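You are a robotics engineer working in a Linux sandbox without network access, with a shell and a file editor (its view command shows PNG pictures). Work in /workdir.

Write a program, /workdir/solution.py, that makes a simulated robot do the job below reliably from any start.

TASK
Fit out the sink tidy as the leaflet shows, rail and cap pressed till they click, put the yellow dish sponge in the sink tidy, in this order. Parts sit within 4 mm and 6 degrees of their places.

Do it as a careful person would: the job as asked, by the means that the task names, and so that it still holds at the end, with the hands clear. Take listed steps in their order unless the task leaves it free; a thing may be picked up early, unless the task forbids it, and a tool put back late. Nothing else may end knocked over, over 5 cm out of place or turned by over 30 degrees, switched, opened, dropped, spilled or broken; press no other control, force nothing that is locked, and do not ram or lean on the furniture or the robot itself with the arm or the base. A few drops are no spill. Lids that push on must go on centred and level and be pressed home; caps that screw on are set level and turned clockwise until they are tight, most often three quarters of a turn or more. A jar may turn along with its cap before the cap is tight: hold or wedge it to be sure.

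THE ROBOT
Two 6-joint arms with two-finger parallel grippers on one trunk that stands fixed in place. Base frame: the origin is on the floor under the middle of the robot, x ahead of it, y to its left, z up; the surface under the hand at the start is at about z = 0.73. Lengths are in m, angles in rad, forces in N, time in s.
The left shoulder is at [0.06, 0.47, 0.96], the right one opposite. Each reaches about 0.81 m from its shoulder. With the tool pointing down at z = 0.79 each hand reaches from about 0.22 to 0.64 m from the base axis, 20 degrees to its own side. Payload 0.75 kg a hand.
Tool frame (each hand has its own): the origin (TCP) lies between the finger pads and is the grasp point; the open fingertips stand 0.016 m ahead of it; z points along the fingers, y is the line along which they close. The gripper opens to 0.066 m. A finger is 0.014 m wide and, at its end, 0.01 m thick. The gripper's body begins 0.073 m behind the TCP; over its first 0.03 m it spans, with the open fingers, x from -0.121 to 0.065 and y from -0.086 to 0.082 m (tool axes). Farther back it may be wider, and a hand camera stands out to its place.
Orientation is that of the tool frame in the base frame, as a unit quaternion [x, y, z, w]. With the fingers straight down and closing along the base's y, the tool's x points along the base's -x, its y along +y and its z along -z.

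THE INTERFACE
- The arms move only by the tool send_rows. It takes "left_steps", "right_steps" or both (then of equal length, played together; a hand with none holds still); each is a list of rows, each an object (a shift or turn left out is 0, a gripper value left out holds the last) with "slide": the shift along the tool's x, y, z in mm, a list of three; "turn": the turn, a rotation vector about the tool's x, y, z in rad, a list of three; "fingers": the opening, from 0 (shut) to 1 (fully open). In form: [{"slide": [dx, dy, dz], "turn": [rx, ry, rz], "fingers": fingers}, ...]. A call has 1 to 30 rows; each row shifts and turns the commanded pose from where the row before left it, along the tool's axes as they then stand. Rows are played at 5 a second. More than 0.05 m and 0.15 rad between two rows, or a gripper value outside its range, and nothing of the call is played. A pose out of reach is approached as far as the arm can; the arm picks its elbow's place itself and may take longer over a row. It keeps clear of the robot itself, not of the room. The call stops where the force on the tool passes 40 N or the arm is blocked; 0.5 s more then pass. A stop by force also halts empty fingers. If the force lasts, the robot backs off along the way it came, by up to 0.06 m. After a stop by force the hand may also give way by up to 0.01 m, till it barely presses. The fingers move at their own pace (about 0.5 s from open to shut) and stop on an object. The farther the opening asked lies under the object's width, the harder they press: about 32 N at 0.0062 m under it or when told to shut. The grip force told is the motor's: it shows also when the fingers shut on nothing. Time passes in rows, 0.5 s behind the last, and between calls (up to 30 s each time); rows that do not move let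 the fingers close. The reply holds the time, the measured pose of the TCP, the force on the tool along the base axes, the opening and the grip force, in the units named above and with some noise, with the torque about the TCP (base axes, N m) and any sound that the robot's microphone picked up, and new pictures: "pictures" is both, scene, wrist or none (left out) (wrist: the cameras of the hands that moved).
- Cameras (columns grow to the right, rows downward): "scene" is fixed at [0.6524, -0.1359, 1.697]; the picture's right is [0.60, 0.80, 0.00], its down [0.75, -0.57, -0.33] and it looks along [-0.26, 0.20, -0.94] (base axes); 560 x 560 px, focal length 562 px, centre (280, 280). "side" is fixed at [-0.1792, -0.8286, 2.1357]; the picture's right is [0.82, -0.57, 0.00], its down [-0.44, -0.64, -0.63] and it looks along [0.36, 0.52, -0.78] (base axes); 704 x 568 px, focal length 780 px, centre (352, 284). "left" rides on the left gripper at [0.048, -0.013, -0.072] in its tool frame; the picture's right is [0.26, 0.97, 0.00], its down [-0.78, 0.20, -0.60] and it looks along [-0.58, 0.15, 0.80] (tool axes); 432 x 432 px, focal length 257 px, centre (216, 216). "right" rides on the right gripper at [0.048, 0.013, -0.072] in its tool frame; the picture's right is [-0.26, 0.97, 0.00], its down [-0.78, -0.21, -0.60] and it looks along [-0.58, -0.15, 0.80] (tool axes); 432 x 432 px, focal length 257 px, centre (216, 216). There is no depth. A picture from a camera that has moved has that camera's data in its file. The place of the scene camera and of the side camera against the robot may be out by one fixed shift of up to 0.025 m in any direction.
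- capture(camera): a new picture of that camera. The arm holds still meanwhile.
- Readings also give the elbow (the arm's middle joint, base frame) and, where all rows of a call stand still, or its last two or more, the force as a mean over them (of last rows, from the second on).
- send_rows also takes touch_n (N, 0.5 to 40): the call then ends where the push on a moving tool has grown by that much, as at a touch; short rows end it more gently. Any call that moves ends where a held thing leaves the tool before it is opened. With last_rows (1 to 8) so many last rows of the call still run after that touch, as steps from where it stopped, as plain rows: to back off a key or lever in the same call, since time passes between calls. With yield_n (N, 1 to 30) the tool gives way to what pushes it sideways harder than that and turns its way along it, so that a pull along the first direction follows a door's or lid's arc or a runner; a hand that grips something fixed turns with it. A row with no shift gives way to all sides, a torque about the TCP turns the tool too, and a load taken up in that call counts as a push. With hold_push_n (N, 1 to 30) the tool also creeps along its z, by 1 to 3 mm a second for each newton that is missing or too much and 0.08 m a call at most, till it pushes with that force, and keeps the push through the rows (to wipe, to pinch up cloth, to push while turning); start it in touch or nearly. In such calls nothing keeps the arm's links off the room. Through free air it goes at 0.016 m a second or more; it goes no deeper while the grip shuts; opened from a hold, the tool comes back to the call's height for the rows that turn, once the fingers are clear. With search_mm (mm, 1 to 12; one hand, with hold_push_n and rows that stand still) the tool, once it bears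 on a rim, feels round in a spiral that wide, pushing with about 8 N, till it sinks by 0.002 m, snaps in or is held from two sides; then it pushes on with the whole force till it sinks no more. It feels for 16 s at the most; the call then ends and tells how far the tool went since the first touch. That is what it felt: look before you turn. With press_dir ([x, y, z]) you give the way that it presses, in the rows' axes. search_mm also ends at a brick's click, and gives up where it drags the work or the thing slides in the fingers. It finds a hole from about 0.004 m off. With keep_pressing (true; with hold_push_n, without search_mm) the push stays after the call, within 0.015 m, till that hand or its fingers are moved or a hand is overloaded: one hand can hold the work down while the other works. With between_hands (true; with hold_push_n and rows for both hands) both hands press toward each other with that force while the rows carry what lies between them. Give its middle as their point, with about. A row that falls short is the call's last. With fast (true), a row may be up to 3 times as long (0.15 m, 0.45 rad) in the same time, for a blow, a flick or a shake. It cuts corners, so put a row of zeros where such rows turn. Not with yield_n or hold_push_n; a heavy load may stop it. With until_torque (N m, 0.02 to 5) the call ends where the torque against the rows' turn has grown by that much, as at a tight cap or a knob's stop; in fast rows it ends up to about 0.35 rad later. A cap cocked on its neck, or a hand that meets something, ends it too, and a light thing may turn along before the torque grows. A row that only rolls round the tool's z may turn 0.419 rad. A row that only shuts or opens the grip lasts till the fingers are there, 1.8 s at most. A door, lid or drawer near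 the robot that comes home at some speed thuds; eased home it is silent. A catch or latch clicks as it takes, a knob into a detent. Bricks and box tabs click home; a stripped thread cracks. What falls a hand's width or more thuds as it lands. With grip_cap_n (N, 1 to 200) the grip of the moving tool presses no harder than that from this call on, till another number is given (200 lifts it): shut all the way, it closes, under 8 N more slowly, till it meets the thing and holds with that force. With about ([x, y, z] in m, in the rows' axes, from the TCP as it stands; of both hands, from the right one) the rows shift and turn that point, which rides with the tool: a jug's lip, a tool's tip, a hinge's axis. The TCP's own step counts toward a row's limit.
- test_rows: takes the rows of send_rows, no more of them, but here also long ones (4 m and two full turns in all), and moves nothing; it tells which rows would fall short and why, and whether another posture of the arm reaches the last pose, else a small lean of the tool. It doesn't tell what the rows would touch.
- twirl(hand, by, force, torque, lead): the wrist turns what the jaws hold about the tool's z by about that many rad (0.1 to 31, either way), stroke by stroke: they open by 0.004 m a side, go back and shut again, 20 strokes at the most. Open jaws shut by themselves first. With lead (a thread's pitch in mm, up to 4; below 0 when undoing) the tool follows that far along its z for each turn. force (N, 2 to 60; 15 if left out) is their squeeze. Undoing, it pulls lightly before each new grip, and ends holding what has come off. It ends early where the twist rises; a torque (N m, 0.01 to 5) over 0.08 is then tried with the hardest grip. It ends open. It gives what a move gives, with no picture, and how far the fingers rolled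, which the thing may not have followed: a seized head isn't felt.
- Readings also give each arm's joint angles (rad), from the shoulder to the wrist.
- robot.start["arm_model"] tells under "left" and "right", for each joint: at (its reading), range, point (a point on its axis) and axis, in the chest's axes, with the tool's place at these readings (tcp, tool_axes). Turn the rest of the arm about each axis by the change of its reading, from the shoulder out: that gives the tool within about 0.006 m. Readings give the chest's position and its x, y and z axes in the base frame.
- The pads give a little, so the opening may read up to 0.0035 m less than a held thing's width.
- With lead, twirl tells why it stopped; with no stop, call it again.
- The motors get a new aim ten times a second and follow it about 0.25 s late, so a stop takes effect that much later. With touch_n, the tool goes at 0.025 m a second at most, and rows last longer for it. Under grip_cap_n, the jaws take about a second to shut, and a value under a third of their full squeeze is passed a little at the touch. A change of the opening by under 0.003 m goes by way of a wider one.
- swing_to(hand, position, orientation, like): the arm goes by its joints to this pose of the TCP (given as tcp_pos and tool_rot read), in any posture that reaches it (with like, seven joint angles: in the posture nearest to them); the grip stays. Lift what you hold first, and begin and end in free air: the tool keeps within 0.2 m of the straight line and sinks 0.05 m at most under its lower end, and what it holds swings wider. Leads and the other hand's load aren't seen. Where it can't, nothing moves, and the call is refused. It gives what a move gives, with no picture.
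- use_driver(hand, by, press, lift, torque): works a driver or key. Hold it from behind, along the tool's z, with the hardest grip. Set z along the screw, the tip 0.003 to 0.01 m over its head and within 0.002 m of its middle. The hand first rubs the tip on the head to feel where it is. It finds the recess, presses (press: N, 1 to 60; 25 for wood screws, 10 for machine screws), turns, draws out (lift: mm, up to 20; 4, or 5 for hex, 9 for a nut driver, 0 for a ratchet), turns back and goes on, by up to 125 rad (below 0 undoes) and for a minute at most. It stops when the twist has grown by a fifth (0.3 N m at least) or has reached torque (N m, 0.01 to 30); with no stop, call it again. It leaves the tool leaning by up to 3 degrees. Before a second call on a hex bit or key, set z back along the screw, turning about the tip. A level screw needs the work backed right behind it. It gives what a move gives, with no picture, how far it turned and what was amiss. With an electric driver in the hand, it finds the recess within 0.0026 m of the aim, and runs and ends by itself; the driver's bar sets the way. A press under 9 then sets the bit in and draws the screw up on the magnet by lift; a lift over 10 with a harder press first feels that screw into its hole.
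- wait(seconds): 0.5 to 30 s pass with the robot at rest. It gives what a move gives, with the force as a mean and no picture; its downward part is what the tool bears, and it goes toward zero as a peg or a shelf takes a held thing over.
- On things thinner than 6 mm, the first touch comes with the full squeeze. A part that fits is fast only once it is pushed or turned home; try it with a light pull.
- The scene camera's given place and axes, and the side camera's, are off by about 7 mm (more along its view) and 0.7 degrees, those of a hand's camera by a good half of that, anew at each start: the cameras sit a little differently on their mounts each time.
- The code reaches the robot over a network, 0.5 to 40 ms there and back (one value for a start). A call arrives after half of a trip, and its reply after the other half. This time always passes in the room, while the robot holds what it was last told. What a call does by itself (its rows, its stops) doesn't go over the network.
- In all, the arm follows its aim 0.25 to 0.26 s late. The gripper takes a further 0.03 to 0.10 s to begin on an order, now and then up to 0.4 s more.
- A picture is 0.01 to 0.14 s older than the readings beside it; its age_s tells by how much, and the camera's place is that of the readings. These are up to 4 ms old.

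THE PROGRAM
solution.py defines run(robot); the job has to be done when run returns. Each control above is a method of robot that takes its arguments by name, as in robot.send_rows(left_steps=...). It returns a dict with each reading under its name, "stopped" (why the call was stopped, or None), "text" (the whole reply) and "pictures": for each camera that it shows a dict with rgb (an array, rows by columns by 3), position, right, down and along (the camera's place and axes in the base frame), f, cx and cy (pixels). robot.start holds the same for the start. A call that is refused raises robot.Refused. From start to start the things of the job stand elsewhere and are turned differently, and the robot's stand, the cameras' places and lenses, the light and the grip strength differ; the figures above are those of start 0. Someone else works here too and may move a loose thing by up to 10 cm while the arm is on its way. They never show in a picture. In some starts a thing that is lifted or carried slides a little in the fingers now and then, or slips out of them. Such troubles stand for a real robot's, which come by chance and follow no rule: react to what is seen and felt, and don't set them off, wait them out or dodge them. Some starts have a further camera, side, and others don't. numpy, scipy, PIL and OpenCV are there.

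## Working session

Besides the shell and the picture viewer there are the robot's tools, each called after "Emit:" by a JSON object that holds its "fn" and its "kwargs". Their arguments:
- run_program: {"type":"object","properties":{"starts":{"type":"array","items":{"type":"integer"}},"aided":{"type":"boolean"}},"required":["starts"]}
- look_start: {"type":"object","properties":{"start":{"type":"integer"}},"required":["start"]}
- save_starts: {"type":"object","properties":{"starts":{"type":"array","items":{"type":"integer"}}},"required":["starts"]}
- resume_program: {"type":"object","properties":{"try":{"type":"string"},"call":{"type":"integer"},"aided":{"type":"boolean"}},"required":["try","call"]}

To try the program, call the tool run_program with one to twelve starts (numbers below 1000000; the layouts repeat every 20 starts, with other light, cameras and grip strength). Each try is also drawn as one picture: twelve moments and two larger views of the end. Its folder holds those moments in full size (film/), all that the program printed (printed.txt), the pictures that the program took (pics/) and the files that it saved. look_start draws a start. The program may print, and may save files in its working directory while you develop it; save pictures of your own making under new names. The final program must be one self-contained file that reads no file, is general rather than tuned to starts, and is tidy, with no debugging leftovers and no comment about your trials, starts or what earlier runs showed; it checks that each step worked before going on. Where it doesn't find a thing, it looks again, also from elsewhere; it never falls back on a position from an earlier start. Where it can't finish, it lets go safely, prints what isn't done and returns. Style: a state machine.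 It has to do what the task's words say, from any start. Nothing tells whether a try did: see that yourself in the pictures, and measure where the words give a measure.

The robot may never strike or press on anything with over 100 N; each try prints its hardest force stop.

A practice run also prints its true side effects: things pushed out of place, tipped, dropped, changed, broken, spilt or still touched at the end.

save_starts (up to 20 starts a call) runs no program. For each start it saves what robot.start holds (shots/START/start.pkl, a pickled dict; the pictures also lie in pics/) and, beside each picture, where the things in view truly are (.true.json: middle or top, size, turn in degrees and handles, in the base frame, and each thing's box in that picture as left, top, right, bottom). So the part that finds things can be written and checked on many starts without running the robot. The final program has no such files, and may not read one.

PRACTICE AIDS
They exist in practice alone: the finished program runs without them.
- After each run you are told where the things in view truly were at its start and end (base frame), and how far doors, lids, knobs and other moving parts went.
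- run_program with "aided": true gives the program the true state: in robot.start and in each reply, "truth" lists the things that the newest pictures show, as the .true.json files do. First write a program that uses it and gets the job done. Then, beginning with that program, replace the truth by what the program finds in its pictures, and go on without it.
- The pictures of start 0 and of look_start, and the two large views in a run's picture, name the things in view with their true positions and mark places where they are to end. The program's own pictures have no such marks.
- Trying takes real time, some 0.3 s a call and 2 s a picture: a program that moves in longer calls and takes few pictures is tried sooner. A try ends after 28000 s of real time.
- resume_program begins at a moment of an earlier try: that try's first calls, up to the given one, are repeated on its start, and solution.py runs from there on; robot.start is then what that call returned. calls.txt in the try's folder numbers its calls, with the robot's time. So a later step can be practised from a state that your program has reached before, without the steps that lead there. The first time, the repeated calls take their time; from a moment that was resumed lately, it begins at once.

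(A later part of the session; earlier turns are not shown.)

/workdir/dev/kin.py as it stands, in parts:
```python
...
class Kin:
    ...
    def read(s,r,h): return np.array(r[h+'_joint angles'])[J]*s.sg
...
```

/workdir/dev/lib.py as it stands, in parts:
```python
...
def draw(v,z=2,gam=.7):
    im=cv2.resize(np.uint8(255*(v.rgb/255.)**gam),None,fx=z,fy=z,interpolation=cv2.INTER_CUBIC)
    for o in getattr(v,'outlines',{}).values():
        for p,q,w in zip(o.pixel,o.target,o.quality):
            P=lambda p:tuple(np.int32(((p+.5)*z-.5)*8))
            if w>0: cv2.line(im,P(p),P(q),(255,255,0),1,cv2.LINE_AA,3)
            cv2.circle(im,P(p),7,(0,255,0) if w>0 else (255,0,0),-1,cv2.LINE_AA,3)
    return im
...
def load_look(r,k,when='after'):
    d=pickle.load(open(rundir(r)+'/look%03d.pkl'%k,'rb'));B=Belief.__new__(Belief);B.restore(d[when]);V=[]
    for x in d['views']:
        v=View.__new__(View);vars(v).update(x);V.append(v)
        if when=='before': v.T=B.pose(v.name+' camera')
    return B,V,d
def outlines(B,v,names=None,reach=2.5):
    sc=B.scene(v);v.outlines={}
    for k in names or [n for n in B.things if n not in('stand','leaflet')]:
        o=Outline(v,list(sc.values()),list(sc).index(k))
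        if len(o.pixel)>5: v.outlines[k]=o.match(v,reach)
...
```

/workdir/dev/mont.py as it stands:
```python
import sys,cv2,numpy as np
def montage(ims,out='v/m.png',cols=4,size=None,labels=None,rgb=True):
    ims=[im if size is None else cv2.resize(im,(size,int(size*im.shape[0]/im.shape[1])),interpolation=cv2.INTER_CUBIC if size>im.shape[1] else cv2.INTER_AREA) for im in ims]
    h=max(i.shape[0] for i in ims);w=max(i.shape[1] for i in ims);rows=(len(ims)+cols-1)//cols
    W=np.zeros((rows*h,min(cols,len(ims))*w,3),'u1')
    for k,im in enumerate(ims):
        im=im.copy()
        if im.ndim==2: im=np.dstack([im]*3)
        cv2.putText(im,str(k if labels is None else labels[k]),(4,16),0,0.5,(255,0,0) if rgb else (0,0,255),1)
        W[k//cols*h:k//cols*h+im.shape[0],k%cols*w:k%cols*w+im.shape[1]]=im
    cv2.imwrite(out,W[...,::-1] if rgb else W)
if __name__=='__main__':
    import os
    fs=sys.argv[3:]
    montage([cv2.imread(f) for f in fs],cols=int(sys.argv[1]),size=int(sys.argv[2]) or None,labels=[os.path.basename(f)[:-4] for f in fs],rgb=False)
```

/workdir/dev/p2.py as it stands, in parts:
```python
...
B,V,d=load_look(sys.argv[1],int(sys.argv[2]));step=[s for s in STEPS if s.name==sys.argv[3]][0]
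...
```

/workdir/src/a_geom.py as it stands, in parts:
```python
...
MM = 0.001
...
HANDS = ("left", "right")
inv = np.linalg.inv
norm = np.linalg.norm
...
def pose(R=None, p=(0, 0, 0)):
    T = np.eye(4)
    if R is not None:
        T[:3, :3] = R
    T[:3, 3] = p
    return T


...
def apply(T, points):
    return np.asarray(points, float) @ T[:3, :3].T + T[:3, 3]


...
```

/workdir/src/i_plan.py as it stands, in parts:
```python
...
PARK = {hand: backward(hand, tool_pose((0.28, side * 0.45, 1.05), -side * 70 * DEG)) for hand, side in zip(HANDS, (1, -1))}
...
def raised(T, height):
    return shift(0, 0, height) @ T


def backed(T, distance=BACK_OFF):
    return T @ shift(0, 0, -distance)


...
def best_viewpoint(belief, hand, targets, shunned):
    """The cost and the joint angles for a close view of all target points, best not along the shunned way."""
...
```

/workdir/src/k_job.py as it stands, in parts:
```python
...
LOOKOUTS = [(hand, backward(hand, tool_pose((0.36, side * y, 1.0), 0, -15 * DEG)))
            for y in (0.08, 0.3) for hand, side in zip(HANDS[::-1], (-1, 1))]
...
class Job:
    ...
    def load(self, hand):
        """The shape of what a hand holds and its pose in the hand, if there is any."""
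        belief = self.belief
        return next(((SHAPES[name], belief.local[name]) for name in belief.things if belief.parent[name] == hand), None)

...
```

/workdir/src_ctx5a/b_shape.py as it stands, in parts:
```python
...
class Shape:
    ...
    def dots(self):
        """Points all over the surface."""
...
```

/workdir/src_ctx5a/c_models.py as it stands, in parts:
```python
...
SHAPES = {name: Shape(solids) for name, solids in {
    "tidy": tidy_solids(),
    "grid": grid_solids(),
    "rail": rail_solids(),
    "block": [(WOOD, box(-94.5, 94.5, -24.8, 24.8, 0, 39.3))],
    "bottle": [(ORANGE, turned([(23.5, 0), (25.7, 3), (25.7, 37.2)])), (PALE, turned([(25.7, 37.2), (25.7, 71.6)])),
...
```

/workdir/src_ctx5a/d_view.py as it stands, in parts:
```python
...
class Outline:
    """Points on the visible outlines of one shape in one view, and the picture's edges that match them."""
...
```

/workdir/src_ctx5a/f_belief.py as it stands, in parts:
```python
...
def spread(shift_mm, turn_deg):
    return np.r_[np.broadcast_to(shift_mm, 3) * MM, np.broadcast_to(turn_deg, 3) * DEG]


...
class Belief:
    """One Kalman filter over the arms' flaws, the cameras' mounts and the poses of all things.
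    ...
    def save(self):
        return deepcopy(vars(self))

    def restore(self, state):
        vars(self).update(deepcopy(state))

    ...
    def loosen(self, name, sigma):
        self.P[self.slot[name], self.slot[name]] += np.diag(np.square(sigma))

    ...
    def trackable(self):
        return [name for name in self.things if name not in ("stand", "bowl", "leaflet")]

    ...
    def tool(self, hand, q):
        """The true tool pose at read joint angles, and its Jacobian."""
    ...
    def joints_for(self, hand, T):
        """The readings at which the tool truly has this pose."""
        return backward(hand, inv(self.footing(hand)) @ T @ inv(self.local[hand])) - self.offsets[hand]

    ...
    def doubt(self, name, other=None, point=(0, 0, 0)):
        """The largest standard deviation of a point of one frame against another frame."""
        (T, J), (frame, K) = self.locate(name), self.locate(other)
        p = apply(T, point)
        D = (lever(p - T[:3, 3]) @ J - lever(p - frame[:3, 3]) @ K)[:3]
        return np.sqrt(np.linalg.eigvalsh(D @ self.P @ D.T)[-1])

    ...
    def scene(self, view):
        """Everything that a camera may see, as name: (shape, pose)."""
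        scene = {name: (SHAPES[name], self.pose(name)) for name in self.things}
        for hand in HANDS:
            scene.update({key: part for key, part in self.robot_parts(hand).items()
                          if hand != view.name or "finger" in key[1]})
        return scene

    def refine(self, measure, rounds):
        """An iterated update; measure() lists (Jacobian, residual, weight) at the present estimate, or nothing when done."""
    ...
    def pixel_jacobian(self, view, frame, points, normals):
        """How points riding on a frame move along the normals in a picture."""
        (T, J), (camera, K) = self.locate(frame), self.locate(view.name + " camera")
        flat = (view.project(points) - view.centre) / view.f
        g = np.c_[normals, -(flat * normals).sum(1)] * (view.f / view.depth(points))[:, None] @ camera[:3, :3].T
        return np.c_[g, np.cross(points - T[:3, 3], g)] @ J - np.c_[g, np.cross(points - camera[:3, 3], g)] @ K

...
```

```bash
cd /workdir && cat dev/p2.py dev/l1.py dev/p3.py; ./py dev/l1.py 020_start10 2,3,4,5 2>&1 | tail -3
```

```text
# p2.py run look name : why no plan
exec(open("/workdir/dev/lib.py").read())
B,V,d=load_look(sys.argv[1],int(sys.argv[2]));step=[s for s in STEPS if s.name==sys.argv[3]][0]
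thing=B.pose(step.name);print(thing[:3,3],B.offsets)
for hand in HANDS:
    room=Room(B,hand,without=[step.name]);rows=[]
    for lean,g in step.grasps:
        for k,spin in enumerate(step.symmetry):
            T=thing@spin@g;qs=[B.joints_for(hand,X) for X in (T,backed(T),raised(T,.05))];s=[strain(q) for q in qs]
            if max(s)<np.inf:
                c=[room.clearance(q,step.wide)*1e3 for q in qs]
                rows.append((-min(c),'%s spin %d pitch %.0f strain %s clear %s loose %.0f place %.1f'%(hand,k,np.arcsin(-g[2,0])/DEG,np.array(s),np.round(c),1e3*room.clearance(qs[0],step.loose),plan_place(room,step,g)[0] if k<2 or min(c)>0 else -1)))
    for r in sorted(rows)[:6]: print(r[1])
# l1.py run look[,look] [size]: whole pictures with outlines
exec(open("/workdir/dev/lib.py").read())
ims=[];lab=[]
for k in map(int,sys.argv[2].split(',')):
    B,V,d=load_look(sys.argv[1],k)
    for v in V:
        if len(sys.argv)>4 and v.name[0] not in sys.argv[4]: continue
        outlines(B,v);ims.append(draw(v,2));lab.append('%d %s'%(k,v.name))
size=int(sys.argv[3]) if len(sys.argv)>3 else 800
montage(ims,cols=max(2,1700//size),size=size,labels=lab)
# p3.py name restindex layouts : plan for toppled things
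exec(open("/workdir/dev/lib.py").read())
def note(*a): pass
from multiprocessing import Pool
name,ri=sys.argv[1],int(sys.argv[2])
def one(s):
    st,rep,pics=parked(s);B=Belief(st);B.take(rep);tr=truth(s);t=time.time();rng=np.random.default_rng(s)
    discover(B,[B.view('scene',pics['scene'])],'leaflet')
    if 'bowl' not in tr: tr['bowl']=on_table(*(tr['sponge'][:2,3]+[0,.042]))
    for n,T in tr.items():
        if n!='leaflet': B.hang(n,None,T,spread(.5,.3))
    ground=known_ground(B)
    for step in STEPS:
        if step.name==name: break
        B.hang(step.name,step.base,step.seats[0][1],spread(.5,.3))
    out=[];base=B.save();rest=resting(name,TOPPLED[name][ri])
    for k in range(int(os.environ.get('N',3))):
        B.restore(base)
        for _ in range(300):
            if name=='rail':
                side=rng.choice([0,np.pi]);T=tr['block']@pose(rz(side))@shift(rng.normal()*.01,-(.085 if ri==0 else .06)-rng.random()*.02,0)@pose(rz(rng.normal()*.15))@rest
            else: T=on_table(*(tr[name][:2,3]+rng.normal(size=2)*.04),rng.random()*6.28)@rest
            if min(SHAPES[n].distance(apply(inv(B.pose(n))@T,SHAPES[name].dots)).min() for n in B.things if n!=name and not(ri and n=='block'))>.002: break
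        else: out.append('-');continue
        B.hang(name,None,T,spread(1,1));o=''
        for j in range(3):
            mv,h,G=plan_move(B,step,ground)
            if h is None and os.environ.get('WHY'):
                X=B.pose(name);print('axis',X[:3,2],)
                rows=[]
                for hh in HANDS:
                  room=Room(B,hh,without=[name])
                  for lean,g in step.grasps:
                    for kk,spin in enumerate(step.symmetry):
                        T=X@spin@g;qs=[B.joints_for(hh,Y) for Y in (T,backed(T),raised(T,.05))];ss=[strain(q) for q in qs]
                        if max(ss)<np.inf and T[2,2]<-.4:
                            c=[room.clearance(q,step.loose)*1e3 for q in qs];rows.append((-min(c),'%s spin %d lean %.0f %s %s'%(hh,kk,np.arccos(-g[2,2])/DEG,np.array(ss),np.round(c))))
                for r in sorted(rows)[:2]: print('   ',r[1])
            if h is None: o+='NONE(%.2f,%.2f)'%tuple(apply(B.pose(name),SHAPES[name].middle)[:2]);break
            room=Room(B,h,without=[name]);c,P=plan_place(room,mv,G)
            o+='%s%.0f/%.1f%s'%(h[0],np.arccos(-G[2,2])/DEG,c,'' if mv is step else '>' if tilt_of(mv.seats[0][1])<1 else '~')
            if mv is step: break
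            B.hang(name,None,mv.seats[0][1],spread(1,1))
        out.append(o)
    print(s,'%.0fs'%(time.time()-t),' | '.join(out),flush=True)
Pool(2).map(one,list(map(int,sys.argv[3:] or range(20))),1)
```

View /workdir/v/m.png

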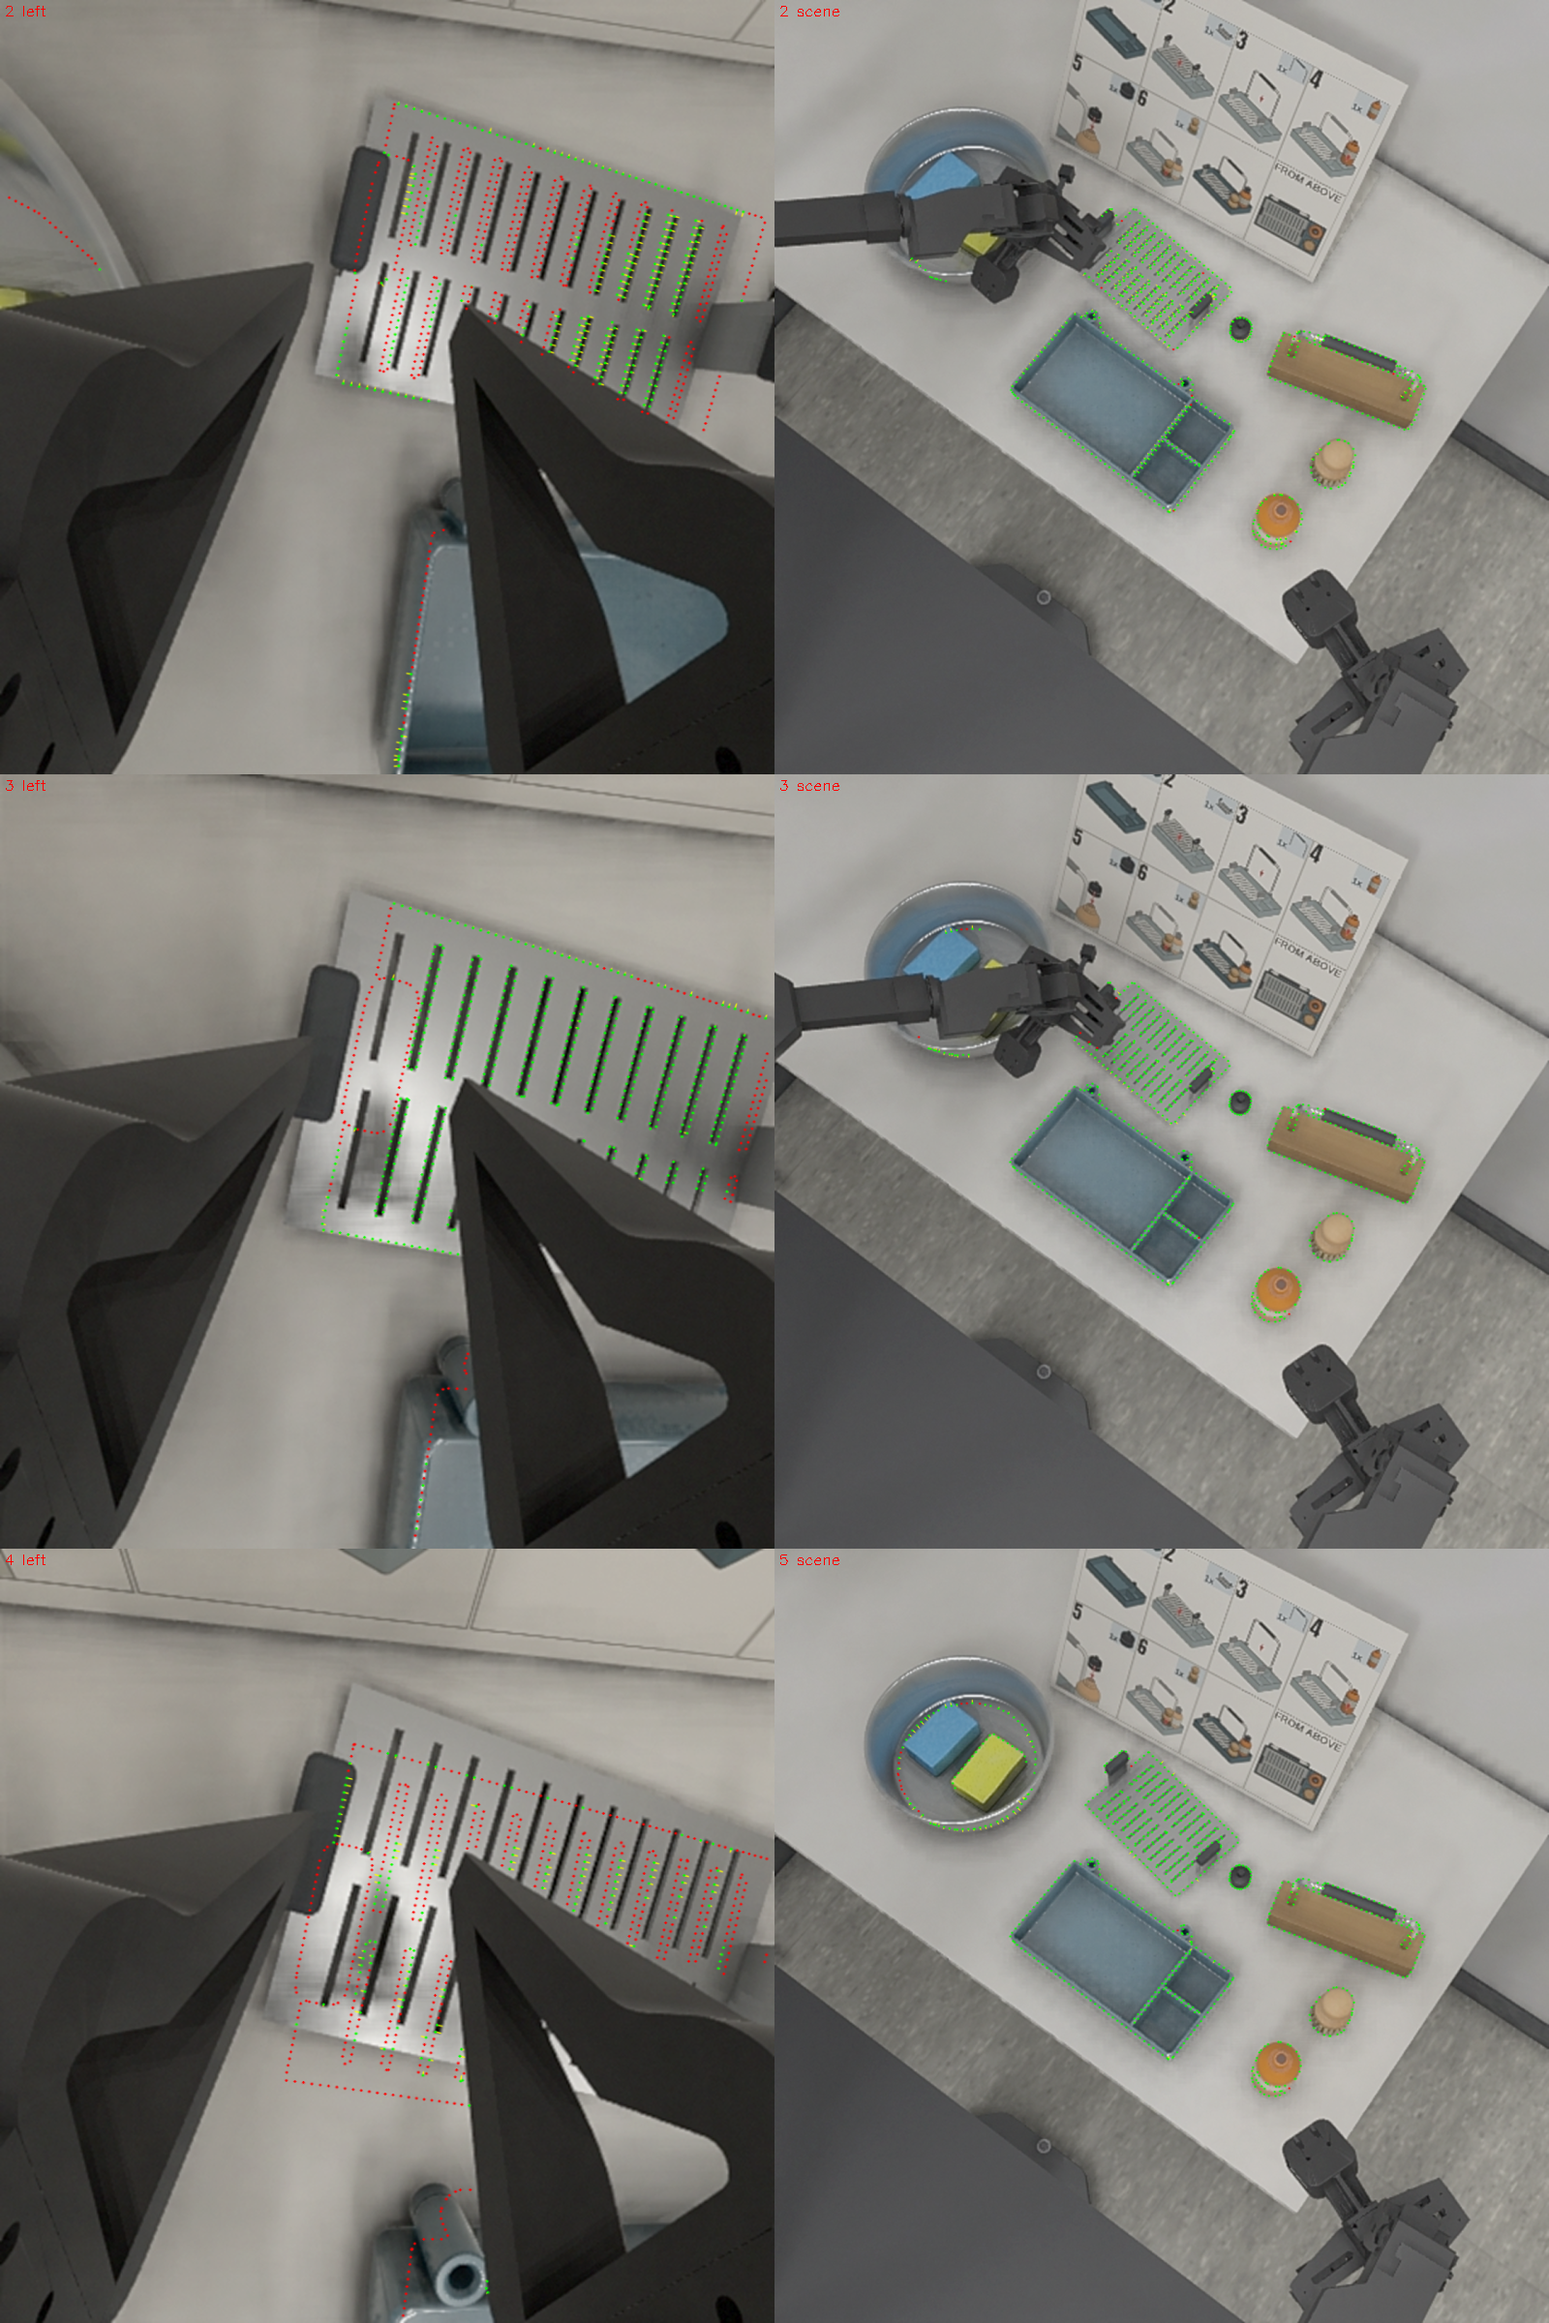

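```bash
cd /workdir && cat dev/lib.py && cat > dev/q5.py <<'E'
# how far the hand views were off before the fit
exec(open("/workdir/dev/lib.py").read())
import glob
for r in sys.argv[1:]:
  for d in sorted(glob.glob('/workdir/runs/%s*'%r),key=lambda d:int(d.split('start')[-1])):
    run=d.split('/')[-1];out=[]
    for k in range(len(glob.glob(d+'/look*.pkl'))):
        x=pickle.load(open(d+'/look%03d.pkl'%k,'rb'))
        if not x['before']: continue
        for v in x['views']:
            h=v['name']
            if h=='scene' or h!=x['hand']: continue
            n=x['step']
            A=Belief.__new__(Belief);A.restore(x['before']);B=Belief.__new__(Belief);B.restore(x['after'])
            if n not in A.things or n not in B.things: continue
            if A.parent[n] in HANDS: n='tidy'
            la,lb=[apply(inv(b.pose(h+' camera')),b.pose(n)[:3,3]) for b in (A,B)]
            e=norm(la-lb)/MM;dd=A.doubt(n,h+' camera')/MM
            if e>5: out.append('%d:%s %.0f(%.0f)'%(k,n[:3],e,dd))
    print(run,*out)
E
./py dev/q5.py 019 020
```

```text
import sys,pickle,json,glob,os,time
sys.path.insert(0,'/workdir/dev')
for f in sorted(glob.glob('/workdir/src/*.py')): exec(compile(open(f).read(),f,'exec'))
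from mont import montage
np.set_printoptions(precision=2,suppress=True,linewidth=200)
def truth(s):
    T={};sp={}
    for f in glob.glob(f'/workdir/shots/{s%20}/pics/*.true.json'):
        for t in json.load(open(f))['things']:
            if 'centre' in t and 'yaw' in t: T[t['name']]=on_table(*t['centre'][:2],t['yaw']*DEG)
            if 'corners' in t:
                c=np.array(t['corners']);d=max([c[1]-c[0],c[2]-c[1]],key=norm);sp[t['centre'][1]]=on_table(*t['centre'][:2],np.arctan2(d[1],d[0]))@shift(0,0,.004)
    R=dict(tidy=T['sink tidy']@shift(0,-.008,0),grid=T['drain grid'],bottle=T['soap bottle'],cap=T['soap cap'],brush=T['pot brush'],rail=T['cloth rail']@shift(0,0,.008),block=T['cloth rail'],sponge=sp[min(sp)])

    if 'steel bowl' in T: R['bowl']=T['steel bowl']
    if 'leaflet' in T: R['leaflet']=T['leaflet']@pose(rz(np.pi/2))@shift(-.0965,0,0)
    return R
def shot(s): return pickle.load(open(f'/workdir/shots/{s}/start.pkl','rb'))
def wire(im,v,shape,T,z,col=(0,255,0)):
    P=v.project(apply(T,shape.points));d=v.depth(apply(T,shape.points))
    for a,b in shape.edges:
        if min(d[a],d[b])>.02: cv2.line(im,tuple(np.int32((P[a]+.5)*z)),tuple(np.int32((P[b]+.5)*z)),col,1,cv2.LINE_AA)
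def draw(v,z=2,gam=.7):
    im=cv2.resize(np.uint8(255*(v.rgb/255.)**gam),None,fx=z,fy=z,interpolation=cv2.INTER_CUBIC)
    for o in getattr(v,'outlines',{}).values():
        for p,q,w in zip(o.pixel,o.target,o.quality):
            P=lambda p:tuple(np.int32(((p+.5)*z-.5)*8))
            if w>0: cv2.line(im,P(p),P(q),(255,255,0),1,cv2.LINE_AA,3)
            cv2.circle(im,P(p),7,(0,255,0) if w>0 else (255,0,0),-1,cv2.LINE_AA,3)
    return im
def parked(s):
    log=pickle.load(open('/workdir/runs/%s_start%d/log.pkl'%('011' if s<10 else '012',s),'rb'))
    return log[0],log[3],{c:p for r in log[4:] for c,p in r['pictures'].items()}
def crop(v,T,shape,size=420,pad=1.25,gam=.8):
    c=v.project(apply(T,shape.middle));r=max(12,shape.radius*v.f/v.depth(apply(T,shape.middle))*pad);z=size/(2*r)
    M=np.array([[z,0,size/2-z*c[0]],[0,z,size/2-z*c[1]]])
    im=cv2.warpAffine(np.uint8(255*np.clip(v.rgb/v.white*.75,0,1)**gam),M,(size,size),flags=cv2.INTER_CUBIC)
    P=lambda p:tuple(np.int32(np.clip(M@np.r_[p,1],-1e4,1e4)*8))
    for o in getattr(v,'outlines',{}).values():
        for p,q,w,d in zip(o.pixel,o.target,o.quality,o.offset):
            if w>0: cv2.line(im,P(p),P(q),(255,255,0),1,cv2.LINE_AA,3)
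            cv2.circle(im,P(p),12,(255,0,0) if w==0 else (0,255,0) if abs(d)<1.2 else (255,255,0),-1,cv2.LINE_AA,3)
    return im
def note(*a): print(*a)
def rundir(r): return sorted(glob.glob('/workdir/runs/%s*'%r))[0]
def load_look(r,k,when='after'):
    d=pickle.load(open(rundir(r)+'/look%03d.pkl'%k,'rb'));B=Belief.__new__(Belief);B.restore(d[when]);V=[]
    for x in d['views']:
        v=View.__new__(View);vars(v).update(x);V.append(v)
        if when=='before': v.T=B.pose(v.name+' camera')
    return B,V,d
def outlines(B,v,names=None,reach=2.5):
    sc=B.scene(v);v.outlines={}
    for k in names or [n for n in B.things if n not in('stand','leaflet')]:
        o=Outline(v,list(sc.values()),list(sc).index(k))
        if len(o.pixel)>5: v.outlines[k]=o.match(v,reach)
def zoom(v,p,r,size=400,gam=.8,dots=True):
    class S: middle=np.zeros(3);radius=r
    if not dots:
        keep=getattr(v,'outlines',{});v.outlines={};im=crop(v,shift(p),S,size,1,gam);v.outlines=keep;return im
    return crop(v,shift(p),S,size,1,gam)
019_start7 4:gri 10(7) 13:rai 7(6)
019_start8 53:tid 8(2)
019_start9 49:spo 7(6)
019_start10 2:gri 11(9)
019_start11 2:gri 5(7)
019_start12 2:gri 13(8)
019_start13 2:gri 6(7) 53:tid 5(1)
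019_start14 2:gri 7(8)
019_start15 49:spo 5(5)
019_start16 49:spo 7(5) 53:tid 8(3)
019_start17 2:gri 6(7) 11:rai 9(6)
019_start18 2:gri 7(6)
020_start5 2:gri 6(7) 18:rai 7(9) 39:cap 70(1) 62:spo 6(0)
020_start6 2:gri 6(8)
020_start10 2:gri 7(9) 6:gri 5(4)
020_start12 2:gri 12(8) 50:spo 11(3) 54:tid 8(1)
020_start17 2:gri 6(7) 11:rai 9(6)
020_start19 2:gri 57(8)
```

```bash
cd /workdir && ./py dev/p2.py 020_start19 3 grid; ./py dev/p2.py 020_start10 10 grid;  ./py dev/p2.py 020_start17 47 brush; cat > dev/l3.py <<'E'
# l3.py run:look:cam ... whole pictures
exec(open("/workdir/dev/lib.py").read())
ims=[];lab=[]
for a in sys.argv[1:]:
    r,k,c=a.split(':');B,V,d=load_look(r,int(k))
    for v in V:
        if v.name[0] in c: outlines(B,v,B.trackable());ims.append(draw(v,2));lab.append(a)
montage(ims,cols=min(3,len(ims)),size=1500//min(3,max(2,len(ims))),labels=lab)
E
./py dev/l3.py 020_start19:3:s 020_start17:46:sr
```

```text
[0.6  0.09 0.73] {'left': array([ 0.01,  0.  ,  0.  , -0.  ,  0.03, -0.01]), 'right': array([-0.02,  0.  , -0.01,  0.04,  0.02,  0.01])}
left spin 0 pitch -15 strain [0.71 0.01 0.45] clear [-4. 24. 20.] loose 1 place 1.6
left spin 0 pitch 20 strain [0.55 0.01 0.26] clear [-5. 20. 15.] loose -5 place 2.0
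left spin 0 pitch 20 strain [0.37 0.01 0.06] clear [-6. 20. 12.] loose -5 place 1.7
left spin 0 pitch -15 strain [0.49 0.   0.2 ] clear [-6. 24. 16.] loose -5 place 1.6
left spin 0 pitch 10 strain [1.   0.38 0.8 ] clear [-7. 26. 11.] loose -4 place 2.0
left spin 0 pitch 30 strain [0.11 0.02 0.02] clear [-7. 14. 14.] loose -9 place 1.9
[0.65 0.   0.73] {'left': array([ 0.01,  0.  , -0.04,  0.01,  0.01, -0.07]), 'right': array([-0.01,  0.01, -0.01,  0.01,  0.02,  0.01])}
[ 0.63 -0.18  0.76] {'left': array([ 0.01, -0.  ,  0.01,  0.01,  0.04, -0.  ]), 'right': array([ 0.02,  0.  , -0.01, -0.04, -0.02, -0.03])}
right spin 10 pitch -88 strain [0.51 0.01 0.13] clear [-10.  19.   6.] loose -7 place -1.0
right spin 10 pitch -75 strain [0.46 0.03 0.06] clear [-11.  19.   8.] loose -7 place -1.0
right spin 22 pitch 70 strain [1.01 0.25 0.62] clear [-11.   9.   8.] loose -8 place -1.0
right spin 22 pitch 88 strain [0.5  0.01 0.12] clear [-11.  19.   6.] loose -7 place -1.0
right spin 10 pitch -70 strain [1.04 0.27 0.65] clear [-12.  12.   8.] loose -8 place -1.0
right spin 22 pitch 75 strain [0.46 0.03 0.06] clear [-12.  19.   5.] loose -7 place -1.0
```

View /workdir/v/m.png

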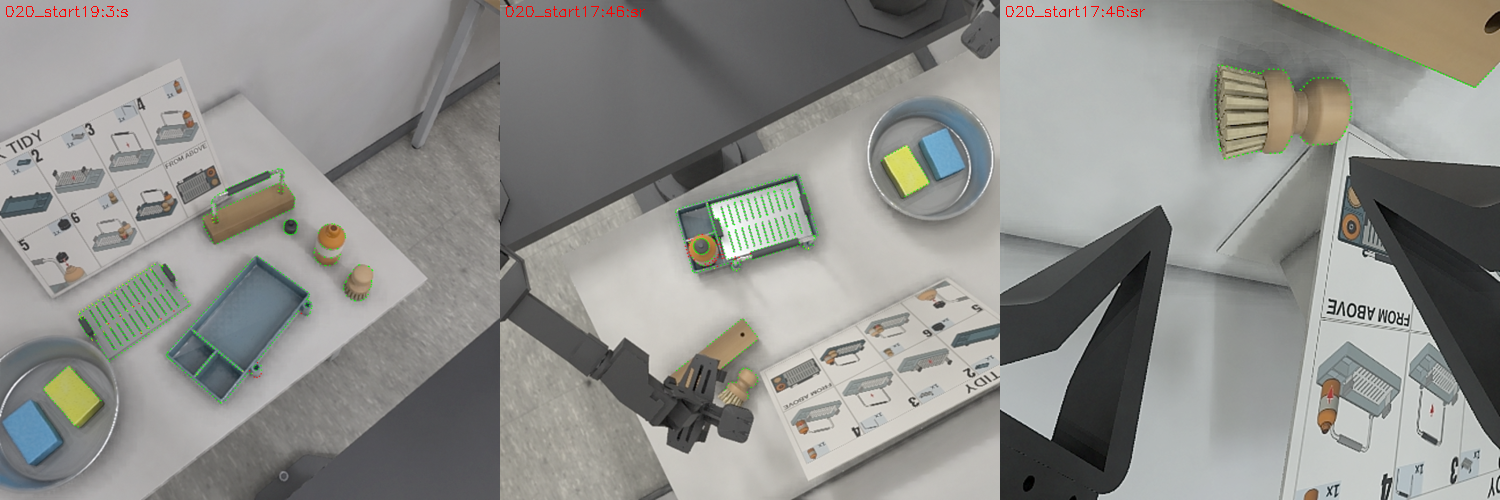

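```bash
cd /workdir && cat > dev/q6.py <<'E'
# covariance analysis of calibration views
exec(open("/workdir/dev/lib.py").read())
def fake(B,v0,hand,q):
    B.joints[hand]=q;B.loosen(hand,spread(.35,.09));v=deepcopy(v0);v.T=B.pose(hand+' camera');sc=B.scene(v);terms=[];n=[]
    for key in B.trackable():
        o=Outline(v,list(sc.values()),list(sc).index(key))
        if len(o.pixel)<6: continue
        J=B.pixel_jacobian(v,key,apply(sc[key][1],o.local),o.normal);w=np.where(o.plain,.8,.24)
        terms.append((J,np.zeros(len(w)),w/.35**2/(1+w.sum()/25)));n.append(key)
    B.refine(lambda:terms,1);return n
for run in ['020_start10','020_start12','020_start5']:
    B,V,d=load_look(run,2,'before');hand=d['hand'];v0=[v for v in V if v.name==hand][0];qa=B.joints[hand].copy();base=B.save()
    def dd(): B.joints[hand]=qa;return round(B.doubt('grid',hand+' camera',(0,0,.05))/MM,1)
    print(run,hand,'none',dd())
    L=[q for h,q in LOOKOUTS if h==hand]
    for name,qs in (('L0',L[:1]),('L01',L)):
        B.restore(base);s=[fake(B,v0,hand,q) for q in qs];print(name,dd(),s)
    for names in (['tidy'],['tidy','grid'],['grid']):
        B.restore(base)
        for n in names:
            B.joints[hand]=PARK[hand];c,q=best_viewpoint(B,hand,apply(raised(B.pose(n),.02),SHAPES[n].dots[::20]),np.zeros(3));s=fake(B,v0,hand,q)
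        print(names,dd(),s,B.doubt('tidy',hand+' camera')/MM)
    for back in (.1,):
        B.restore(base);T=backed(B.tool(hand,qa)[0],back);print('backed',fake(B,v0,hand,B.joints_for(hand,T)),dd())
E
./py dev/q6.py
```

```text
020_start10 left none 8.4
L0 4.1 [['tidy', 'sponge', 'grid']]
L01 4.1 [['tidy', 'sponge', 'grid'], []]
['tidy'] 3.5 ['tidy', 'block', 'grid', 'bottle', 'brush'] 3.6225323057526606
['tidy', 'grid'] 2.0 ['tidy', 'grid', 'cap'] 2.01544309237103
['grid'] 3.7 ['tidy', 'grid', 'cap'] 3.721698944394669
backed ['tidy', 'block', 'sponge', 'grid', 'cap'] 0.7
020_start12 right none 8.3
L0 4.2 [['tidy', 'block', 'grid', 'bottle', 'cap']]
L01 2.6 [['tidy', 'block', 'grid', 'bottle', 'cap'], ['tidy', 'block', 'rail', 'bottle', 'cap']]
['tidy'] 3.1 ['tidy', 'block', 'sponge', 'grid'] 3.2078268210527665
['tidy', 'grid'] 2.7 ['tidy', 'grid'] 2.7523523569614032
['grid'] 3.8 ['tidy', 'grid'] 3.654278342983796
backed ['tidy', 'block', 'rail', 'grid'] 0.6
020_start5 left none 6.9
L0 3.3 [['tidy', 'grid', 'bottle']]
L01 2.8 [['tidy', 'grid', 'bottle'], ['tidy', 'sponge']]
['tidy'] 3.0 ['tidy', 'grid', 'bottle', 'brush', 'cap'] 3.207656785116748
['tidy', 'grid'] 1.7 ['tidy', 'grid'] 1.6635755041224876
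['grid'] 3.7 ['tidy', 'grid'] 3.7118616604981725
backed ['tidy', 'sponge', 'grid'] 0.8
```

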